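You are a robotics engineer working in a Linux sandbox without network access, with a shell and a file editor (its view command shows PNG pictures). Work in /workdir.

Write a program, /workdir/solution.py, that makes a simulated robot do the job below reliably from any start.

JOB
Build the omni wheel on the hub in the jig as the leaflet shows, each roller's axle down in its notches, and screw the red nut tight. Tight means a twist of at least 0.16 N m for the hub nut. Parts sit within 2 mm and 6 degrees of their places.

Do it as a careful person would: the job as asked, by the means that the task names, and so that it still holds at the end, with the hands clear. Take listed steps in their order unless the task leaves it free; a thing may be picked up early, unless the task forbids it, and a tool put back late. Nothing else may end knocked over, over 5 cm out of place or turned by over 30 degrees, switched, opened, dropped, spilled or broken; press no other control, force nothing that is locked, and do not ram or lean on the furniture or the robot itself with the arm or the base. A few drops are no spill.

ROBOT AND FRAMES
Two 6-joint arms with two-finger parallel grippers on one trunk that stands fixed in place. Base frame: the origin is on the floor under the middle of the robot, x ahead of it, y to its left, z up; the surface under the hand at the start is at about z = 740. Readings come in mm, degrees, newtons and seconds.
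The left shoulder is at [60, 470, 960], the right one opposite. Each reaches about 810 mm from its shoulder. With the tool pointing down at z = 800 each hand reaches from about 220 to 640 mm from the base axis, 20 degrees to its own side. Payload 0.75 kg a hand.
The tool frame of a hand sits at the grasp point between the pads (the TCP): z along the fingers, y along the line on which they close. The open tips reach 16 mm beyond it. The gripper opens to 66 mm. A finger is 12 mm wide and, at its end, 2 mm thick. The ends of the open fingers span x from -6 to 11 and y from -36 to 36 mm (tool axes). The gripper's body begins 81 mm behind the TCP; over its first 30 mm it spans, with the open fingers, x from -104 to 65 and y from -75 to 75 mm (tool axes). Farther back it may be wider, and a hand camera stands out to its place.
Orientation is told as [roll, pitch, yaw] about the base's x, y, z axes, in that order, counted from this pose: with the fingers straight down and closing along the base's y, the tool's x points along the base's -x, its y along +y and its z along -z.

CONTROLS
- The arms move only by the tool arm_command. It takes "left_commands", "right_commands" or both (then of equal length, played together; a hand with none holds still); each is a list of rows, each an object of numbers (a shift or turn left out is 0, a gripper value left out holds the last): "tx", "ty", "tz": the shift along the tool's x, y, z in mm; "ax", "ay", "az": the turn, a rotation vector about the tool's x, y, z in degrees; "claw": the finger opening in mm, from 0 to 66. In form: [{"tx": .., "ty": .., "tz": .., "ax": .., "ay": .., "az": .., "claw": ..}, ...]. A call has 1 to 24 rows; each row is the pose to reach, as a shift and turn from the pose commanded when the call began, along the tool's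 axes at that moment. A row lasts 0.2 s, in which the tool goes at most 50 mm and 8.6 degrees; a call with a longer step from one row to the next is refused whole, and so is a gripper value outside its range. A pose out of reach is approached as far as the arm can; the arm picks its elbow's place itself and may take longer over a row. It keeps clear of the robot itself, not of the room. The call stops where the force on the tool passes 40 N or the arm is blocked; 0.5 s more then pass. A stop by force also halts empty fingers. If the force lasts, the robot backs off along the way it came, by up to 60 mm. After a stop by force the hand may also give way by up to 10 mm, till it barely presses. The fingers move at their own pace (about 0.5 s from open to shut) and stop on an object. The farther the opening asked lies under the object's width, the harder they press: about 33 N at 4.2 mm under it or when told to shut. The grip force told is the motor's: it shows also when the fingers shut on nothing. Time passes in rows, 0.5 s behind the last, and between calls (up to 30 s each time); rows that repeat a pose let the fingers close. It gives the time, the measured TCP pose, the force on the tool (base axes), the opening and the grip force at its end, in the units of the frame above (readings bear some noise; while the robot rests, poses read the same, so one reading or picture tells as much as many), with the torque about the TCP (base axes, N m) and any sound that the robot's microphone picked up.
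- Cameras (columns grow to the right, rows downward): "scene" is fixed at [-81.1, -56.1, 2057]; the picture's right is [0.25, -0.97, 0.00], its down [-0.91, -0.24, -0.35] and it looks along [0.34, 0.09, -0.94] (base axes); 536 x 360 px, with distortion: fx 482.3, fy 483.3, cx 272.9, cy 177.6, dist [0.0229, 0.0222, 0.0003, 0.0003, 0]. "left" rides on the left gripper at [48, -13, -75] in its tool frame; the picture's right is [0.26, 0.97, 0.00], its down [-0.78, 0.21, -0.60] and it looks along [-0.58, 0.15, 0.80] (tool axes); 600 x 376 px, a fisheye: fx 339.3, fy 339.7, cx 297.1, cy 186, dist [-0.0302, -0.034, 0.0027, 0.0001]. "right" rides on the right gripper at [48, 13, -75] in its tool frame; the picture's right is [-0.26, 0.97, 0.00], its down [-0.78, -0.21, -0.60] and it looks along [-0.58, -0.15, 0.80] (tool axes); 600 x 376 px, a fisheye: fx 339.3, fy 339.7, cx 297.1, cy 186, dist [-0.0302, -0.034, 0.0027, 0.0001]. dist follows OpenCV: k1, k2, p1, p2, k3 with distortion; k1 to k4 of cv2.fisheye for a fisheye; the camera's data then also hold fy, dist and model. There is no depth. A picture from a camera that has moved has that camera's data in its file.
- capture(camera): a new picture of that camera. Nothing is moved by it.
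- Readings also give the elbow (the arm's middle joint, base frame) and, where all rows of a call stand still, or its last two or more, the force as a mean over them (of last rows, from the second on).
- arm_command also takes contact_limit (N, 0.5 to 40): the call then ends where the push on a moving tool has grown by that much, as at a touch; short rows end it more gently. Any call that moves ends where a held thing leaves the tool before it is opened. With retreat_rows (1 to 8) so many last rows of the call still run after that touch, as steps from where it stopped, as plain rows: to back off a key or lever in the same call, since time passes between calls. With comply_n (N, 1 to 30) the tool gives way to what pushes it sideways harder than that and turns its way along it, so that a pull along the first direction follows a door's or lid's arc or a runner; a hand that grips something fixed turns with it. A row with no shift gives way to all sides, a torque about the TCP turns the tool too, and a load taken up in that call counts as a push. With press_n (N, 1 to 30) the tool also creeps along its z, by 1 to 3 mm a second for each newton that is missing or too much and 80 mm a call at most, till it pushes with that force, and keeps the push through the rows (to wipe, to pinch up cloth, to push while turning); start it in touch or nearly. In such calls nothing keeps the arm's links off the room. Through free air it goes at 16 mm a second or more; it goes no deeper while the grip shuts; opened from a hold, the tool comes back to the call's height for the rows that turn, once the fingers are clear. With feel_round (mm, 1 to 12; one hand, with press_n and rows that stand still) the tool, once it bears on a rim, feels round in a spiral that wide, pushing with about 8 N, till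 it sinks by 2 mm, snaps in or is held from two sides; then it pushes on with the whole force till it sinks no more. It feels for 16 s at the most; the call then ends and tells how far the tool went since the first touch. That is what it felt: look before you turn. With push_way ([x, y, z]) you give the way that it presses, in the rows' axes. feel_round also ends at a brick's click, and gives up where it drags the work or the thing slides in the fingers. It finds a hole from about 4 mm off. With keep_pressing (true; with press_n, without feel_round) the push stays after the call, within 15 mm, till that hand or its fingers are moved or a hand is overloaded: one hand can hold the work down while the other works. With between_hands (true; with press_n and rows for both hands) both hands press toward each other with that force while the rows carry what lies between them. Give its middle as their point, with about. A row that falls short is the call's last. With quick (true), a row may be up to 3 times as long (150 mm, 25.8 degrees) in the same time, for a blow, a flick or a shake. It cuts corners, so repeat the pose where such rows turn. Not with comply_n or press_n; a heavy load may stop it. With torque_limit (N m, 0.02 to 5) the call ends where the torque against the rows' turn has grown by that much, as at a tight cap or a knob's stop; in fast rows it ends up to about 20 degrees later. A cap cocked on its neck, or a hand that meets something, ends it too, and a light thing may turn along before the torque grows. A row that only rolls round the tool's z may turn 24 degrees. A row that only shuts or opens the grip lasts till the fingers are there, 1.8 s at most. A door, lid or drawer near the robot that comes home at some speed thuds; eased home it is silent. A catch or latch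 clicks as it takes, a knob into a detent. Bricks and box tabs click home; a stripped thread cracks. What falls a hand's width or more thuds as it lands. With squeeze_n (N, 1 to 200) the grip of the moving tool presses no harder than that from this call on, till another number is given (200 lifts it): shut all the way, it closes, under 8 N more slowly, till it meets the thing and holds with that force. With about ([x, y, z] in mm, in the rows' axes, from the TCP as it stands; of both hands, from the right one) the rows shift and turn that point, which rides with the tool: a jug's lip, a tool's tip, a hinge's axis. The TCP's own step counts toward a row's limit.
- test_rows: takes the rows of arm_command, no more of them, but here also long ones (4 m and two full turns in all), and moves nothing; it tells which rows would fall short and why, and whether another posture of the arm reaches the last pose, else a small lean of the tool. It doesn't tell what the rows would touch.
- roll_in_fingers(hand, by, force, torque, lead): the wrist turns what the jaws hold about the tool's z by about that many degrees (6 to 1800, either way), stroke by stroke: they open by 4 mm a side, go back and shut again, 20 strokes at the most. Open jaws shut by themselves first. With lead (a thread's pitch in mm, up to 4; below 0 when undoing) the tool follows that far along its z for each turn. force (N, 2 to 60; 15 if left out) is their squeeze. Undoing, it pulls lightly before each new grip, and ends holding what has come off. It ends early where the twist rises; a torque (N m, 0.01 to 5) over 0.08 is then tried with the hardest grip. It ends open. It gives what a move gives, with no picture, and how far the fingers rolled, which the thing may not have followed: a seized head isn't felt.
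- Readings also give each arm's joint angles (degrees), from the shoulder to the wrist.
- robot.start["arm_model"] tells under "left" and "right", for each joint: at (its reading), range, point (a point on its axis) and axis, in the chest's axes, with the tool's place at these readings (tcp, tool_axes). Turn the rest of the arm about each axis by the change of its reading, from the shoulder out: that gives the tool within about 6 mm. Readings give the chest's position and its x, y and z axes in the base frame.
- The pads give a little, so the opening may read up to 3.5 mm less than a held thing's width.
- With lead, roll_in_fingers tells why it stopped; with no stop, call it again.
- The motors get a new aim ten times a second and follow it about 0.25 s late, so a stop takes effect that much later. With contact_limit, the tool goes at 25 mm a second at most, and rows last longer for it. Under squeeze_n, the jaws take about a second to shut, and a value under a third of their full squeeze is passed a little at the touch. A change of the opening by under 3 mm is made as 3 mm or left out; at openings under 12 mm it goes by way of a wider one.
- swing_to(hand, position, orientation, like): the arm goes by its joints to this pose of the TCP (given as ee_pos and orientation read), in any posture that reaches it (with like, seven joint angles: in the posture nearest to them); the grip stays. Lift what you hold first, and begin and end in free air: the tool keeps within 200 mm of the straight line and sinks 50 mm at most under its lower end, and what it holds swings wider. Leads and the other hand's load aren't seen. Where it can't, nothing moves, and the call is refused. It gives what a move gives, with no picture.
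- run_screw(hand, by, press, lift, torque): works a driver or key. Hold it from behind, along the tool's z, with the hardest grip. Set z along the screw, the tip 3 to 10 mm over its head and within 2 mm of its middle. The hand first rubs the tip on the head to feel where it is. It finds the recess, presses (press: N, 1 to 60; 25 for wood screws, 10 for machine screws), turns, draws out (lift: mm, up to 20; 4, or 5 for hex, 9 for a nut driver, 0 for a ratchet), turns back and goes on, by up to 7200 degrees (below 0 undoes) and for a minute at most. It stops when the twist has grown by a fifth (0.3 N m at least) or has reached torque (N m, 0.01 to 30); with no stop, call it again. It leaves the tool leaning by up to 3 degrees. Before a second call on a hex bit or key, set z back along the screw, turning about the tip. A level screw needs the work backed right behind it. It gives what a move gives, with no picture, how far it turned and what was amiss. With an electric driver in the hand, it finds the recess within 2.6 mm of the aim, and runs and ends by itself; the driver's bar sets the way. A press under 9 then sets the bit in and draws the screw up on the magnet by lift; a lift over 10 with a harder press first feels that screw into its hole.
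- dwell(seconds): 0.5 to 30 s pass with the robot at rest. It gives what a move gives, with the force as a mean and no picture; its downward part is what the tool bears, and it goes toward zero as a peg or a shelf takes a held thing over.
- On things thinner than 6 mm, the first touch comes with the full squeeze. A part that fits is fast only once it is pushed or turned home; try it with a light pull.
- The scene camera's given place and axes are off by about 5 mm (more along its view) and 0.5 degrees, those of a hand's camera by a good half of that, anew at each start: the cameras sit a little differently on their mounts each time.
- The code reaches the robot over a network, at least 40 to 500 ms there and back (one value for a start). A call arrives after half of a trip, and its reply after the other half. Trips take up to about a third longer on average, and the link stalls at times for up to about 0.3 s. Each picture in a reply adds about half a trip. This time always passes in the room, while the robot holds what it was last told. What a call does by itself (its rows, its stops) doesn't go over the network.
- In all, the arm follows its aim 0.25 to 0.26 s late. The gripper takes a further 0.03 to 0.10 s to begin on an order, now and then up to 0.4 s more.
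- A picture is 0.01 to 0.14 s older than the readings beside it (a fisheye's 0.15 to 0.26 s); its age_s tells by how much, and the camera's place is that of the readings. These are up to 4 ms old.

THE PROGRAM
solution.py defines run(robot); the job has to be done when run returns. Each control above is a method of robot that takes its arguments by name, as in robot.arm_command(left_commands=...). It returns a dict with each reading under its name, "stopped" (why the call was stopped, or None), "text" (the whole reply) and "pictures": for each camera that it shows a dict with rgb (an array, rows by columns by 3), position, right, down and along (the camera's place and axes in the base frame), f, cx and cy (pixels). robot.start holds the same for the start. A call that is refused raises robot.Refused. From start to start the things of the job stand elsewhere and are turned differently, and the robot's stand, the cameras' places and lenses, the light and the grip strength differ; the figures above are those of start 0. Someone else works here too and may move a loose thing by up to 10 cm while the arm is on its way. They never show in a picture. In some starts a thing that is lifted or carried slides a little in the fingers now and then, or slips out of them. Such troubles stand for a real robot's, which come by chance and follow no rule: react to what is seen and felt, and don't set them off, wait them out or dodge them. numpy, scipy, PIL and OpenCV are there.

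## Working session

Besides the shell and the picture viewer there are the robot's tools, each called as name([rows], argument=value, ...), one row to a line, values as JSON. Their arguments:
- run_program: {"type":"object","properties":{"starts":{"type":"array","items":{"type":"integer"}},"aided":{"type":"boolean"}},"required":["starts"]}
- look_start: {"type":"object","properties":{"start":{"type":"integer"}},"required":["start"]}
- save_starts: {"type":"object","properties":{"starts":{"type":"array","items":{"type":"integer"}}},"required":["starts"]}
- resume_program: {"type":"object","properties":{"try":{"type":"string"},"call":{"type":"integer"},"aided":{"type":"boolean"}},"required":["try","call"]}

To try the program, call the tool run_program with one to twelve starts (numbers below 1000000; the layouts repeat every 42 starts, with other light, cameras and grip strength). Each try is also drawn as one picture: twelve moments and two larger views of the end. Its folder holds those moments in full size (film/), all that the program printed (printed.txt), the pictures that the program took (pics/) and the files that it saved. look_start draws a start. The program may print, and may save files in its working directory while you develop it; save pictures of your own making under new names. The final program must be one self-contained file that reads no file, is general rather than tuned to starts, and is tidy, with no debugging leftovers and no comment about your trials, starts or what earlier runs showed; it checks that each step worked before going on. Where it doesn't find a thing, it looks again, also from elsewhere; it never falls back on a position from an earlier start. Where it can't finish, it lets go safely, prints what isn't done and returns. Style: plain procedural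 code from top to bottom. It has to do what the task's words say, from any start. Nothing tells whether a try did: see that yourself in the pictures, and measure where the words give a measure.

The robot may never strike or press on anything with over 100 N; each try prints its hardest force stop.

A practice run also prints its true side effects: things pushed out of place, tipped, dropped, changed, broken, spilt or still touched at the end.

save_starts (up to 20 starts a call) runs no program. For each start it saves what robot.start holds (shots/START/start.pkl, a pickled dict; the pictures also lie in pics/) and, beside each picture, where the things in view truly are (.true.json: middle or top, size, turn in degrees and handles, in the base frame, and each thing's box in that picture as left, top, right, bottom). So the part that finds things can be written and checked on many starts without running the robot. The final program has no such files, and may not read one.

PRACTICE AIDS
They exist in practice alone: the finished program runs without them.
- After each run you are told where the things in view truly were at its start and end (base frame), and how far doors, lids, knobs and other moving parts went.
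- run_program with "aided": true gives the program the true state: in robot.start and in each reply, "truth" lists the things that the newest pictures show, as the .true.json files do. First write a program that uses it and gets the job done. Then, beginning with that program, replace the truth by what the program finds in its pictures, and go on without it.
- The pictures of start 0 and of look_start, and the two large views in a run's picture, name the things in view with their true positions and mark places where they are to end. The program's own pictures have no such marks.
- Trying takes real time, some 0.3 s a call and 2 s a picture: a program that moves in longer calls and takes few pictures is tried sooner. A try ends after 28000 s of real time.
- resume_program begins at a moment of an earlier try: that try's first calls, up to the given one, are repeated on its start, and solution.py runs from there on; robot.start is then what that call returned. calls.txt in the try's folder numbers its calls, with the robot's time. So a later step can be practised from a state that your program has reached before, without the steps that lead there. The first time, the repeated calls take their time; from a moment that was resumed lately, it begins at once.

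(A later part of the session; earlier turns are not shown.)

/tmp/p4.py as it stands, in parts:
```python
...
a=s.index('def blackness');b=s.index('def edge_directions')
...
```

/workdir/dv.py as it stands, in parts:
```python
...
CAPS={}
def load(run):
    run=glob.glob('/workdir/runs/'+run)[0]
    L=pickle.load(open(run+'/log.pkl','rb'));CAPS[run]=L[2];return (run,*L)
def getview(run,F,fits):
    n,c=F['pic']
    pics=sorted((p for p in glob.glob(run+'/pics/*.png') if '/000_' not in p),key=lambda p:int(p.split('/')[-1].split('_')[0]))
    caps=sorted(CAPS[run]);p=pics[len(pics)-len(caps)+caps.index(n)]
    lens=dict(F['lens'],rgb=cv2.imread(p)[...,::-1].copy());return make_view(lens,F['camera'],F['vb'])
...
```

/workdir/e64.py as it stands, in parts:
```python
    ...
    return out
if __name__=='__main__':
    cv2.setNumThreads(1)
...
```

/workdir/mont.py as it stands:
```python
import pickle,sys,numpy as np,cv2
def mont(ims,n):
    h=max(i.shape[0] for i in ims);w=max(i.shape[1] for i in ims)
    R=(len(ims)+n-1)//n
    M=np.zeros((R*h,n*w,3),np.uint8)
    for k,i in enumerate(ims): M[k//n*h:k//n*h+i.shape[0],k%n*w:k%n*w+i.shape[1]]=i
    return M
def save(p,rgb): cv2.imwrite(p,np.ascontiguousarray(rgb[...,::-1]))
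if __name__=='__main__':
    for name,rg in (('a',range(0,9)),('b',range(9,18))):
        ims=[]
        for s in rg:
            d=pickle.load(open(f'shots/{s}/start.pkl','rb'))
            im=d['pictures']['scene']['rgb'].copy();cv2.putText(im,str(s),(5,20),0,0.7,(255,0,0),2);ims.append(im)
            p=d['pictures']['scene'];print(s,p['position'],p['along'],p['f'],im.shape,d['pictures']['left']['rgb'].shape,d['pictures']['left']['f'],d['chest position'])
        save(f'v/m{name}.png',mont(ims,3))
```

```bash
cd /workdir; python3 rep.py '054*' | cut -c1-420; f(){ grep -v "nudge\|fit roller" runs/054_start$1/log.txt | cut -c1-150 | grep -v "set_claw\|move_straight\|let_go\|-> True" | awk -v a=$2 -v b=$3 '$1>=a && $1<=b'; echo; }; f 4213 22 52; f 4203 484 600 | grep -v "travel"
```

```text
054_start4200 |1 22:fetch_from |2 71:examine-F |3 |4 |5 |6 |7 |8 |9 |10 |11 |12 |13 strokes 16
054_start4201 |1 22:fetch_from |2 |3 |4 |5 |6 |7 |8 306:examine-F |9 364:put_down |10 |11 |12 |13 strokes 23
054_start4202 |1 22:fetch_from |2 87:put_down |3 |4 |5 |6 274:put_down |7 |8 |9 436:put_down |10 |11 |12 |13 strokes 10
054_start4203 |1 22:fetch_from |2 |3 |4 |5 233:put_down |6 |7 377:short4.4 |8 |9 438:put_down |10 543:plate_is_down-F 543:press_plat 564:plate_is_down-F 564:press_plat 584:plate_is_down-F 584:press_plat 605:plate_is_down-F 605:press_plat strokes 0
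054_start4204 |1 22:fetch_from |2 |3 |4 |5 |6 |7 263:put_down |8 |9 |10 |11 |12 |13 strokes 9
054_start4205 |1 22:fetch_from |2 |3 |4 |5 |6 |7 |8 |9 |10 449:seat_plate-F 449:put_down 503:plate_is_down-F 503:press_plat |11 540:!!the held thing left the tool [] 541:hover-F 541:start_nut-F 567:hover-F 621:hover-F 631:hover-F 631:start_nut-F 631:put_down 632:!!the force on the tool passed its limit at 54 N (the readings 642:examine-F 645:seek_on_wh 645:?-F 647:seek_on_wh 647:?-F 649:seek_on_wh 649:?-F 670:take-F 
054_start4206 |1 22:fetch_from 38:put_down |2 |3 |4 176:put_down |5 |6 |7 |8 |9 380:take-F 399:put_down |10 497:put_down |11 |12 |13 strokes 9
054_start4207 |1 22:fetch_from 25:examine-F |2 |3 |4 |5 |6 |7 |8 |9 337:put_down |10 408:!!the held thing left the tool [] 409:take-F 434:!!the held thing left the tool [] 435:seat_plate-F 437:examine-F |11 |12 |13 strokes 21
054_start4208 |1 22:fetch_from 62:seat_plate-F 62:put_down |2 |3 |4 |5 |6 |7 |8 |9 |10 451:plate_is_down-F 451:press_plat |11 |12 |13 strokes 10
054_start4211 |1 22:fetch_from 47:put_down |2 |3 |4 |5 |6 266:put_down |7 |8 |9 407:put_down |10 |11 |12 |13 strokes 20
054_start4212 |1 22:fetch_from 45:!!the held thing left the tool [] 46:seat_plate-F |2 |3 |4 |5 |6 |7 |8 |9 |10 |11 461:!!the held thing left the tool [] 462:hover-F 462:start_nut-F |12 |13 strokes 14
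054_start4213 |1 22:fetch_from 41:put_down |2 111:put_down |3 |4 |5 265:short13.5 |6 |7 |8 |9 422:examine-F 425:examine-F 427:examine-F 431:examine-F 434:examine-F 436:examine-F 441:seek_on_wh 441:?-F 443:seek_on_wh 443:sweep_tabl 464:examine-F 467:seek_on_wh 467:?-F 469:seek_on_wh 469:?-F 471:seek_on_wh 471:?-F 473:examine-F 475:seek_on_wh 475:?-F 477:seek_on_wh 479:take-F 481:examine-F 483:seek_on_wh 483:?-F 485:se
  22    50 === checkpoint 1
  22    50 fetch_from_behind_hub
  22    50  examine roller[574. -24. 752.] 50
  24    59   travel right <[549.6 -47.8 807.7] y-152.2 t30.0> err [-1.5  0.1 -1.7] [-0.2  0.3  0.1] j [40. 67. 43.  5. 41. 10.] True
  25    59 locate notched plate 3
  25    59  examine notched plate[ 428. -212.  740.] 80
  26    92   travel right <[ 414.2 -220.   834.3] y-150.0 t5.0> err [1.9 1.6 0.7] [ 0.1 -0.2  0.1] j [34. 38. 86.  2. 52.  6.] True
  27    92   fit notched plate #27 734 0.93 d [-0.   9.3  2.2] own [9.2 1.6 2.2] rot [-0.7  0.5 -1.2]
  27    92 -> notched plate[ 428. -203.  740.]
  27    92 plan_move notched plate[ 428. -203.  740.] [.] -> plan(right 4.0 w34 None)
  27    92 take notched plate[ 428. -203.  740.] plan(right 4.0 w34 None)
  28   100  travel right <[ 429.5 -199.6  797.4] y-131.2 t0.9> err [-1.2 -2.7 -1.5] [-0.1  0.5 -0.5] j [ 35.  48.  77.   2.  57. -11.] True
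  29   100  fit notched plate #29 645 0.93 d [-0.7  0.3  1. ] own [-0.7  0.2  1. ] rot [-0.1 -0.2 -0. ]
  34   104  glide right [ 427.2 -202.3  746.1] [ 0. -0. -1.] 8 -> 7.6
  38   108  glide right [ 427.2 -202.3  746.1] [ 0. -0. -1.] 0.3 -> 0.8
  41   111  fit notched plate #41 529 0.91 d [ 0.4  0.5 -0.2] own [ 0.3  0.5 -0.2] rot [ 0.   0.1 -0.1]
  41   111 put_down right <[380. -84. 740.] y60.0 t0.0>
  42   114  travel right <[384.4 -81.5 779.7] y-149.7 t0.4> err [-0.8  1.9 -2.4] [-0.1 -0.   0.3] j [49. 57. 62.  3. 61. 20.] True
  49   120  glide right [380. -84. 740.] [-0. -0. -1.] -14 -> -0.8
  51   123 locate notched plate 3
  51   123  examine notched plate[380. -84. 740.] 80
  52   125   travel right <[371.9 -98.2 834.3] y-120.0 t5.0> err [0.  2.8 3. ] [ 0.3 -0.3  0.1] j [ 48.  45.  72.   4.  58. -10.] True

 484   786   fit notched plate #484 195 0.88 d [ 0.8  0.4 -0.2] own [ 0.8  0.4 -0.2] rot [-0.1 -0.  -0.2]
 484   786 === checkpoint 10
 484   786 inspect_rollers
 486   789  fit notched plate #486 419 0.81 d [ 0.8 -2.4  0.9] own [ 0.8 -2.4  0.9] rot [-0.3 -0.3 -0.1]
 488   792   fit notched plate #488 385 0.84 d [ 0.7 -0.2 -0.1] own [ 0.7 -0.3 -0.1] rot [ 0.1 -0.2 -0. ]
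 490   795   fit notched plate #490 436 0.83 d [-2.  -0.3  0.7] own [-2.  -0.3  0.7] rot [-0.1  0.4  0.4]
 495   813   fit notched plate #495 295 0.87 d [ 0.  -1.9 -2.5] own [ 0.  -1.9 -2.5] rot [-0.3 -0.9 -0.1]
 497   818   fit notched plate #497 217 0.83 d [-1.8 -1.4  1.3] own [-1.8 -1.4  1.3] rot [-1.1  0.4 -0.4]
 497   818 locate star plate 3
 497   818  examine star plate[374. -16. 740.] 80
 499   823   fit star plate #499 462 0.96 d [-7.2  3.3  0.3] own [2.6 7.5 0.3] rot [-0.4 -0.9  2.4]
 499   823 -> star plate[367. -13. 740.]
 499   823 plan_move star plate[367. -13. 740.] [.] -> plan(left 0.3 w34 <[503.1  20.1 786.4] y0.2 t0.0>)
 499   823 rehearse plan(left 0.3 w34 <[503.1  20.1 786.4] y0.2 t0.0>)
 501   828  fit notched plate #501 391 0.80 d [ 1.2  1.5 -0.5] own [ 1.2  1.5 -0.5] rot [0.8 0.  0.3]
 503   831  fit notched plate #503 394 0.82 d [ 0.  -0.   0.1] own [ 0.  -0.   0.1] rot [ 0.1 -0.2  0.1]
 503   831 take star plate[367. -13. 740.] plan(left 0.3 w34 <[503.1  20.1 786.4] y0.2 t0.0>)
 505   835  fit star plate #505 411 0.91 d [-2.7 -2.   1.6] own [ 2.  -2.6  1.7] rot [-0.7 -1.4 -0.5]
 510   841  glide left [364.2 -14.6 748.8] [ 0.1 -0.2 -1. ] 8 -> 7.4
 514   846  glide left [364.2 -14.6 748.8] [ 0.1 -0.2 -1. ] 0.3 -> -0.4
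 517   850  fit star plate #517 311 0.77 d [-0.1 -0.3 -0.4] own [ 0.3 -0.1 -0.4] rot [ 0.   0.1 -0.2]
 517   850 seat_plate star plate[364. -15. 763.] plan(left 0.3 w34 <[503.1  20.1 786.4] y0.2 t0.0>)
 519   853  fit star plate #519 298 0.74 d [-0.  -0.  -0.1] own [ 0.  -0.  -0.1] rot [-0. -0.  0.]
 521   856  fit star plate #521 294 0.73 d [-0.  -0.  -0.1] own [ 0.  -0.  -0.1] rot [-0.  -0.1  0. ]
 528   864  glide left [503.1  20.1 786.4] [-0. -0. -1.] 16.9 -> 17.1
 537   874  glide left [503.1  20.1 786.4] [-0. -0. -1.] 0.5 -> 3.7
 539   877  plate_is_down left star plate[503.  20. 786.] 1.4
 541   879   fit star plate #541 378 0.83 d [0.5 0.7 7. ] own [-0.7  0.5  7. ] rot [ 1.5  4.9 -0.1]
 541   879   fit hub top #541 5 0.31 d [ 0.   0.  -7.8] own [ 0.   0.  -7.8] rot [ 0. -0. -0.]
 543   882   fit star plate #543 353 0.85 d [-0.7 -3.5  0.5] own [ 3.5 -0.8  0.5] rot [ 0.3 -0.2 -0.1]
 543   882   fit hub top #543 6 0.38 d [-0.   0.  -6.4] own [ 0.   0.  -6.4] rot [ 0. -0.  0.]
 543   882  -> False
 543   882  press_plate left star plate[503.  20. 786.]
 559   902   glide left [503.1  20.1 795.6] [-0. -0. -1.] -12 -> -7.0
 560   904  plate_is_down left star plate[503.  20. 786.] 2.0
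 562   906   fit star plate #562 317 0.94 d [ 0.5  1.4 -1.5] own [-1.4  0.5 -1.5] rot [ 2.  -1.5 -0.7]
 562   906   fit hub top #562 6 0.38 d [-0.  -0.  -5.9] own [ 0.   0.  -5.9] rot [-0.  0. -0.]
 564   909   fit star plate #564 371 0.85 d [-1.  -0.7  0.8] own [ 0.7 -1.   0.8] rot [-0.1 -0.1 -0. ]
 564   909   fit hub top #564 8 0.50 d [ 0.  -0.  -6.2] own [ 0.   0.  -6.2] rot [-0.  0. -0.]
 564   909  -> False
 564   909  press_plate left star plate[503.  20. 786.]
 579   927   glide left [503.1  20.1 795.2] [-0. -0. -1.] -12 -> -5.6
 580   930  plate_is_down left star plate[503.  20. 786.] 2.5
 582   932   fit star plate #582 342 0.90 d [ 0.8  0.4 -0.6] own [-0.4  0.8 -0.6] rot [-0.1 -0.   0.2]
 582   932   fit hub top #582 5 0.31 d [ 0.   0.  -6.1] own [ 0.   0.  -6.1] rot [ 0. -0.  0.]
 584   934   fit star plate #584 377 0.91 d [-1.  -0.9  0.3] own [ 0.9 -1.   0.3] rot [0.  0.1 0. ]
 584   934   fit hub top #584 5 0.31 d [ 0.  -0.  -6.2] own [ 0.   0.  -6.2] rot [-0.  0. -0.]
 584   934  -> False
 584   934  press_plate left star plate[503.  20. 786.]
 600   954   glide left [503.1  20.1 795.2] [-0. -0. -1.] -12 -> -5.6
```

```bash
cd /workdir && f(){ grep -v "nudge\|fit roller" runs/054_start$1/log.txt | cut -c1-170 | grep -v "set_claw\|move_straight\|let_go" | awk -v a=$2 -v b=$3 '$1>=a && $1<=b'; echo; }; f 4205 406 560 | grep -v "travel"
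```

```text
 406   470   fit notched plate #406 229 0.89 d [ 0.3 -0.3  1.1] own [ 0.3 -0.3  1.1] rot [-0.1  0.   0. ]
 406   470  check_roller left . roller[519.  24. 783.] <[518.8  24.2 783.3] y44.6 t0.1> -> True
 406   470 -> True
 406   470 === checkpoint 10
 406   470 inspect_rollers
 408   472  fit notched plate #408 410 0.82 d [-0.3 -4.2 -1.2] own [-0.2 -4.2 -1.2] rot [ 0.1  0.  -0. ]
 410   475   fit notched plate #410 373 0.76 d [ 3.5 -3.5  0.3] own [ 3.5 -3.4  0.3] rot [-0.5  0.1  0. ]
 410   475  check_roller left . roller[448. -46. 783.] <[447.6 -46.  783.2] y-135.4 t0.1> -> True
 410   475 -> True
 410   475 locate star plate 3
 410   475  examine star plate[ 570. -260.  740.] 80
 414   489   fit star plate #414 469 0.93 d [-7.3  0.8  0.5] own [0.2 7.4 0.5] rot [-0.7 -0.9  1.3]
 414   489  -> True
 414   489 -> star plate[ 563. -259.  740.]
 414   489 plan_move star plate[ 563. -259.  740.] [.] -> plan(right 0.8 w34 <[483.2 -10.9 786.4] y-0.4 t0.1>)
 414   489 rehearse plan(right 0.8 w34 <[483.2 -10.9 786.4] y-0.4 t0.1>)
 416   494  fit notched plate #416 328 0.84 d [-2.2 -4.7 -2.3] own [-2.2 -4.7 -2.3] rot [-0.3  0.2  0.2]
 418   496  fit notched plate #418 421 0.88 d [0.2 0.3 0.1] own [0.2 0.3 0.1] rot [-0.   0.  -0.2]
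 418   496 -> True
 418   496 take star plate[ 563. -259.  740.] plan(right 0.8 w34 <[483.2 -10.9 786.4] y-0.4 t0.1>)
 420   499  fit star plate #420 456 0.90 d [2.6 0.5 0.7] own [2.5 0.7 0.7] rot [ 0.2 -0.2 -0.6]
 425   503  glide right [ 565.1 -258.8  749.2] [ 0.3  0.2 -0.9] 8 -> 8.4
 428   505  glide right [ 565.1 -258.8  749.2] [ 0.3  0.2 -0.9] 0.3 -> 0.1
 431   509  fit star plate #431 350 0.82 d [0.2 0.  1. ] own [0.2 0.1 1. ] rot [ 0.   0.  -0.4]
 431   509 -> True
 431   509 seat_plate star plate[ 567. -259.  765.] plan(right 0.8 w34 <[483.2 -10.9 786.4] y-0.4 t0.1>)
 433   512  fit star plate #433 336 0.78 d [ 0.  0. -0.] own [ 0.  0. -0.] rot [-0.  0. -0.]
 440   518  glide right [483.2 -10.9 786.4] [-0. -0. -1.] 16.9 -> 17.3
 448   524  glide right [483.2 -10.9 786.4] [-0. -0. -1.] 0.5 -> 10.8
 449   525 -> False
 449   525 put_down right None
 458   534  glide right [340. -30. 740.] [-0. -0. -1.] -14 -> -2.4
 460   537 -> True
 460   537 locate star plate 3
 460   537  examine star plate[342. -29. 740.] 80
 462   540   fit star plate #462 503 0.94 d [-1.3 -5.9  2.6] own [-6.   0.3  2.6] rot [-0.4  0.3  0.1]
 462   540  -> True
 462   540 -> star plate[341. -34. 740.]
 462   540 plan_move star plate[341. -34. 740.] [.] -> plan(right 0.5 w34 <[483.2 -10.9 786.4] y-0.4 t0.1>)
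 462   540 rehearse plan(right 0.5 w34 <[483.2 -10.9 786.4] y-0.4 t0.1>)
 464   545  fit notched plate #464 393 0.84 d [-0.4 -1.2 -0.9] own [-0.4 -1.2 -0.9] rot [-0.1  0.1 -2.1]
 466   546  fit notched plate #466 425 0.91 d [-0.1  0.6  0.4] own [-0.1  0.6  0.4] rot [ 0.1 -0.  -0.1]
 466   546 -> True
 466   546 take star plate[341. -34. 740.] plan(right 0.5 w34 <[483.2 -10.9 786.4] y-0.4 t0.1>)
 468   550  fit star plate #468 470 0.91 d [ 1.3 -3.1  0.4] own [ 1.8 -2.8  0.4] rot [-0.2 -0.3  1.5]
 473   554  glide right [341.9 -37.5 749.2] [ 0.3  0.1 -0.9] 8 -> 8.4
 476   556  glide right [341.9 -37.5 749.2] [ 0.3  0.1 -0.9] 0.3 -> 0.7
 479   559  fit star plate #479 341 0.79 d [0.4 0.1 0.9] own [0.4 0.1 0.9] rot [-0.  -0.  -0.2]
 479   559 -> True
 479   559 seat_plate star plate[343. -38. 765.] plan(right 0.5 w34 <[483.2 -10.9 786.4] y-0.4 t0.1>)
 481   562  fit star plate #481 344 0.80 d [-0. -0. -0.] own [-0. -0. -0.] rot [-0.  0.  0.]
 483   564  fit star plate #483 346 0.80 d [-0. -0. -0.] own [-0. -0. -0.] rot [-0.  0. -0.]
 490   569  glide right [483.2 -10.9 786.4] [-0. -0. -1.] 16.9 -> 16.7
 497   575  glide right [483.2 -10.9 786.4] [-0. -0. -1.] 0.5 -> 10.0
 499   577  plate_is_down right star plate[483. -11. 786.] 1.4
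 501   579   fit star plate #501 447 0.84 d [-1.   0.6  7.6] own [-1.   0.6  7.6] rot [ 0.3  5.2 -0.2]
 501   579   fit hub top #501 8 0.50 d [-0.   0.  -8.1] own [-0.  -0.  -8.1] rot [-0. -0. -0.]
 503   581   fit star plate #503 451 0.83 d [2.6 1.2 2.4] own [2.6 1.3 2.4] rot [0.2 0.  0.4]
 503   581   fit hub top #503 7 0.44 d [-0.   0.  -8.7] own [-0.  -0.  -8.7] rot [-0. -0.  0.]
 503   581  -> False
 503   581  press_plate right star plate[483. -11. 786.]
 520   595   glide right [483.2 -10.9 796. ] [-0. -0. -1.] -12 -> -11.7
 521   597  plate_is_down right star plate[483. -11. 786.] 2.0
 523   599   fit star plate #523 197 0.91 d [-0.8 -1.  -7.4] own [-0.8 -1.  -7.4] rot [-0.2 -5.3 -1.3]
 523   599   fit hub top #523 15 0.94 d [-0.  -0.  -0.8] own [-0.  -0.  -0.8] rot [-0. -0. -0.]
 523   599  -> True
 523   599 -> True
 523   599 === checkpoint 11
 523   599 locate nut 3
 523   599  examine nut[ 298. -120.  740.] 50
 525   602   fit nut #525 113 0.90 d [ 1.8 -2.  -1. ] own [ 1.8 -2.  -1. ] rot [-0.6 -0.2  0. ]
 525   602  -> True
 525   602 -> nut[ 300. -122.  740.]
 525   602 plan_move nut[ 300. -122.  740.] [.] -> plan(right 0.6 w32 <[483.2 -10.9 802.4] y-0.4 t0.1>)
 525   602 take nut[ 300. -122.  740.] plan(right 0.6 w32 <[483.2 -10.9 802.4] y-0.4 t0.1>)
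 527   607  fit nut #527 116 0.91 d [3.2 3.4 1.2] own [ 2.1 -4.2  1.3] rot [ 0.4  1.6 -0. ]
 529   608  fit nut #529 112 0.88 d [ 0.2 -0.1  0.7] own [-0.1 -0.1  0.7] rot [-0.3  0.5 -0. ]
 533   611  glide right [ 303.1 -118.4  745.7] [-0.1  0.3 -1. ] 8 -> 7.3
 536   614  glide right [ 303.1 -118.4  745.7] [-0.1  0.3 -1. ] 0.3 -> 0.3
 539   617  fit nut #539 98 0.77 d [-0.4  2.3 -0.5] own [ 2.3 -0.4 -0.4] rot [-0.4 -2.4 -0. ]
 539   617 -> True
 539   617 start_nut nut[ 306. -116.  764.] plan(right 0.6 w32 <[483.2 -10.9 802.4] y-0.4 t0.1>)
 539   617  hover right <[483.2 -10.9 812.2] y77.6 t0.1> 16
 540   620   !! arm_command stopped in row 8 (right hand): the held thing left the tool; the commanded pose is now the measured one []
 541   621  -> False
 541   621 -> False
 541   621 locate nut 3
 541   621  examine nut[437. -23. 740.] 50
 543   624   fit nut #543 105 0.86 d [ -5.5 -33.    0.3] own [ -5.5 -33.    0.3] rot [ 1.7 -3.8 -0. ]
 543   624  -> True
 543   624 -> nut[432. -56. 740.]
 543   624 plan_move nut[432. -56. 740.] [.] -> plan(right 1.7 w32 <[483.2 -10.9 802.4] y-0.4 t0.1>)
 543   624 take nut[432. -56. 740.] plan(right 1.7 w32 <[483.2 -10.9 802.4] y-0.4 t0.1>)
 545   627  fit nut #545 112 0.88 d [ 2.9 -3.9 -3.6] own [ 0.3 -4.8 -3.7] rot [-0.5  0.9 -0. ]
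 547   629  fit nut #547 118 0.93 d [-0.   0.3 -0. ] own [ 0.1  0.2 -0. ] rot [ 0.   0.3 -0. ]
 551   632  glide right [434.5 -60.1 745.7] [ 0.3  0.2 -0.9] 8 -> 7.6
 554   635  glide right [434.5 -60.1 745.7] [ 0.3  0.2 -0.9] 0.3 -> 0.1
 557   638  fit nut #557 85 0.76 d [1.  0.3 0.4] own [ 1.  -0.3  0.3] rot [-1.1 -0.7  0. ]
 557   638 -> True
 557   638 start_nut nut[435. -61. 762.] plan(right 1.7 w32 <[483.2 -10.9 802.4] y-0.4 t0.1>)
 557   638  hover right <[483.2 -10.9 812.2] y77.6 t0.1> 16
 559   642   fit star plate #559 65 0.46 d [ 4.9  4.3 -6.9] own [ 4.9  4.3 -6.9] rot [-1.9 -0.6  1.6]
 559   642   fit nut #559 93 0.73 d [ 0.2 -0.  -0.1] own [ 0.  -0.2 -0.1] rot [-0.1  0.2  0. ]
```

```bash
cd /workdir && cat > e82.py <<'E'
from dv import *
def pic(run,n):
    run,fits,_,_=load(run)
    pics=sorted((p for p in glob.glob(run+'/pics/*.png') if '/000_' not in p),key=lambda p:int(p.split('/')[-1].split('_')[0]))
    caps=sorted(CAPS[run]);p=pics[len(pics)-len(caps)+caps.index(n)]
    im=cv2.imread(p)[...,::-1];im=((im/255.)**.7*255).astype(np.uint8).copy();cv2.putText(im,run[-4:]+' #%d'%n,(5,15),0,.5,(255,255,0),1);return im
if __name__=='__main__':
    ims=[pic('054_start'+a.split(':')[0],int(n)) for a in sys.argv[1:] for n in a.split(':')[1].split(',')]
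    save('v/a.png',mont(ims,3))
E
python3 e82.py 4205:410,418,464,466,501,523,543,559,561 4203:497,503,541
```

```text
(no output)
```

View /workdir/v/a.png

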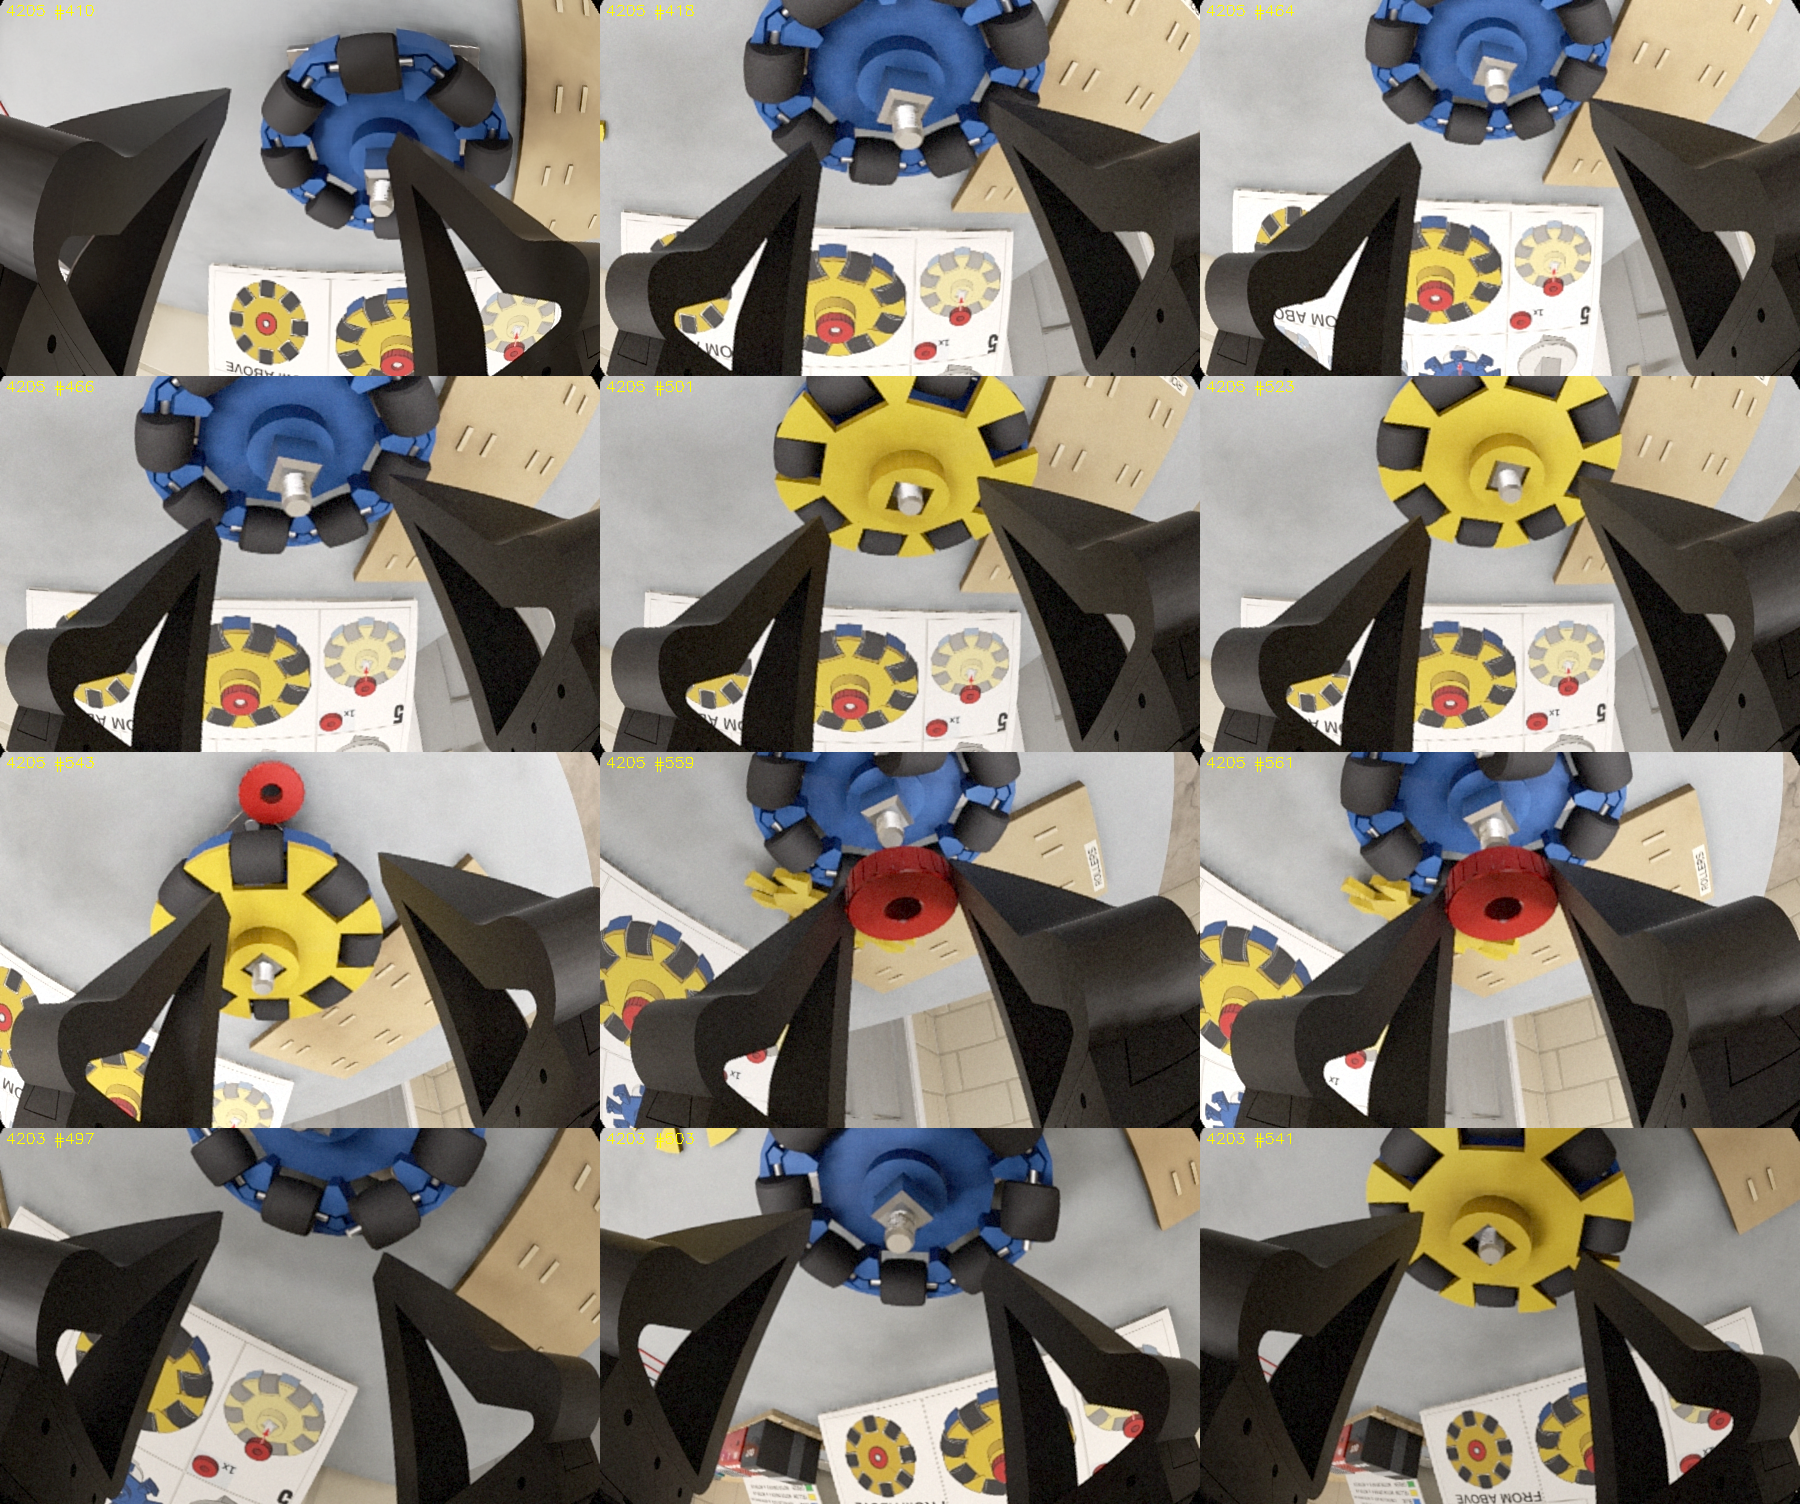

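```bash
cd /workdir && grep "check_roller\|seat_roller" runs/054_start4203/log.txt | cut -c1-150;  awk '$1>=484 && $1<=497' runs/054_start4203/log.txt | grep -v nudge | cut -c1-150; python3 e82.py 4203:484,486,488,490,495,497,501,503,543; awk '$1>=22 && $1<=25' runs/054_start4213/log.txt | cut -c1-150
```

```text
  90   183 seat_roller roller[538.  89. 776.] plan(left 1.9 w24 <[467.7  55.4 783.2] y135.2 t0.0>)
 110   215  check_roller left . roller[468.  55. 783.] <[467.7  55.4 783.2] y135.2 t0.0> -> True
 126   243 seat_roller roller[649. 299. 774.] plan(left 0.5 w24 <[503.   70.1 783.3] y90.2 t0.0>)
 176   303  check_roller left . roller[503.  70. 783.] <[503.   70.1 783.3] y90.2 t0.0> -> True
 194   338 seat_roller roller[ 519. -125.  775.] plan(right 0.1 w24 <[503.3 -29.9 783.3] y-89.8 t0.0>)
 218   365  check_roller right . roller[503. -30. 783.] <[503.3 -29.9 783.3] y-89.8 t0.0> -> True
 262   455 seat_roller roller[ 340. -122.  776.] plan(right 0.7 w24 <[467.9 -15.3 783.2] y-134.8 t0.0>)
 288   486  check_roller right . roller[468. -15. 783.] <[467.9 -15.3 783.2] y-134.8 t0.0> -> True
 307   528 seat_roller roller[331. 140. 775.] plan(left 1.0 w24 <[453.1  20.  783.2] y-179.8 t0.0>)
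 326   551  check_roller left . roller[453.  20. 783.] <[453.1  20.  783.2] y-179.8 t0.0> -> True
 339   570 seat_roller roller[370.  81. 776.] plan(left 0.6 w24 <[538.4  55.6 783.3] y45.2 t0.0>)
 385   624  check_roller left . roller[538.  56. 783.] <[538.4  55.6 783.3] y45.2 t0.0> -> True
 402   650 seat_roller roller[507. 216. 784.] plan(left 1.4 w24 <[553.1  20.3 783.3] y0.2 t0.0>)
 423   675  check_roller left . roller[553.  20. 783.] <[553.1  20.3 783.3] y0.2 t0.0> -> True
 465   762 seat_roller roller[ 344. -107.  777.] plan(right 3.1 w24 <[538.6 -15.1 783.3] y-44.8 t0.0>)
 484   786  check_roller right . roller[539. -15. 783.] <[538.6 -15.1 783.3] y-44.8 t0.0> -> True
 488   792  check_roller right . roller[468.  55. 783.] <[467.7  55.4 783.2] y135.2 t0.0> -> True
 490   795  check_roller right . roller[468. -15. 783.] <[467.9 -15.3 783.2] y-134.8 t0.0> -> True
 495   813  check_roller left . roller[538.  56. 783.] <[538.4  55.6 783.3] y45.2 t0.0> -> True
 497   818  check_roller left . roller[553.  20. 783.] <[553.1  20.3 783.3] y0.2 t0.0> -> True
 484   786   fit notched plate #484 195 0.88 d [ 0.8  0.4 -0.2] own [ 0.8  0.4 -0.2] rot [-0.1 -0.  -0.2]
 484   786  check_roller right . roller[539. -15. 783.] <[538.6 -15.1 783.3] y-44.8 t0.0> -> True
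 484   786 -> True
 484   786 === checkpoint 10
 484   786 inspect_rollers
 485   789  travel right <[474.9 -11.3 863.1] y-119.1 t20.0> err [ 0.3  0.  -0.4] [-0.1 -0.  -0. ] j [ 50.  60.  41.  -3.  62. -10.] True
 486   789  fit notched plate #486 419 0.81 d [ 0.8 -2.4  0.9] own [ 0.8 -2.4  0.9] rot [-0.3 -0.3 -0.1]
 487   792  travel right <[447.4  34.5 841.7] y-118.5 t25.0> err [-2.   2.1  0.8] [-0.2  0.2  0.4] j [55. 63. 41. -7. 55. -3.] True
 488   792   fit notched plate #488 385 0.84 d [ 0.7 -0.2 -0.1] own [ 0.7 -0.3 -0.1] rot [ 0.1 -0.2 -0. ]
 488   792  check_roller right . roller[468.  55. 783.] <[467.7  55.4 783.2] y135.2 t0.0> -> True
 489   795  travel right <[458.6 -31.4 845.9] y-120.0 t15.0> err [-0.1  0.3 -1.7] [0.  0.1 0.3] j [ 48.  58.  47.   2.  63. -13.] True
 490   795   fit notched plate #490 436 0.83 d [-2.  -0.3  0.7] own [-2.  -0.3  0.7] rot [-0.1  0.4  0.4]
 490   795  check_roller right . roller[468. -15. 783.] <[467.9 -15.3 783.2] y-134.8 t0.0> -> True
 492   805  travel right <[ 191.  -593.7 1011.1] y134.4 t3.7> err [ 0.7 -0.   2. ] [-0.1 -0.   0.1] j [-45. -25. 120.  -0.  85.   0.] True
 494   813  travel left <[529.1  71.7 845.9] y120.0 t15.0> err [-1.4 -0.3 -0.7] [0.4 0.1 0.1] j [-39.  58.  47.  -6.  61.  18.] True
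 495   813   fit notched plate #495 295 0.87 d [ 0.  -1.9 -2.5] own [ 0.  -1.9 -2.5] rot [-0.3 -0.9 -0.1]
 495   813  check_roller left . roller[538.  56. 783.] <[538.4  55.6 783.3] y45.2 t0.0> -> True
 496   818  travel left <[535.7  36.1 844.3] y-178.2 t20.0> err [ 0.9  0.9 -0.6] [-0.1  0.   0.1] j [-43.  60.  44.  -0.  54. -48.] True
 497   818   fit notched plate #497 217 0.83 d [-1.8 -1.4  1.3] own [-1.8 -1.4  1.3] rot [-1.1  0.4 -0.4]
 497   818  check_roller left . roller[553.  20. 783.] <[553.1  20.3 783.3] y0.2 t0.0> -> True
 497   818 -> True
 497   818 locate star plate 3
 497   818  examine star plate[374. -16. 740.] 80
  22    50 === checkpoint 1
  22    50 fetch_from_behind_hub
  22    50  examine roller[574. -24. 752.] 50
  24    59   travel right <[549.6 -47.8 807.7] y-152.2 t30.0> err [-1.5  0.1 -1.7] [-0.2  0.3  0.1] j [40. 67. 43.  5. 41. 10.] True
  25    59   fit roller #25 51 0.93 d [-3.3  1.8  1.5] own [-0.1  3.8  1.5] rot [0.3 0.  5.8]
  25    59   fit roller #25 49 0.98 d [-2.1  1.9 -0.5] own [ 2.4 -1.4 -0.5] rot [ 0.1 -0.  -2.4]
  25    59  -> True
  25    59 locate notched plate 3
  25    59  examine notched plate[ 428. -212.  740.] 80
```

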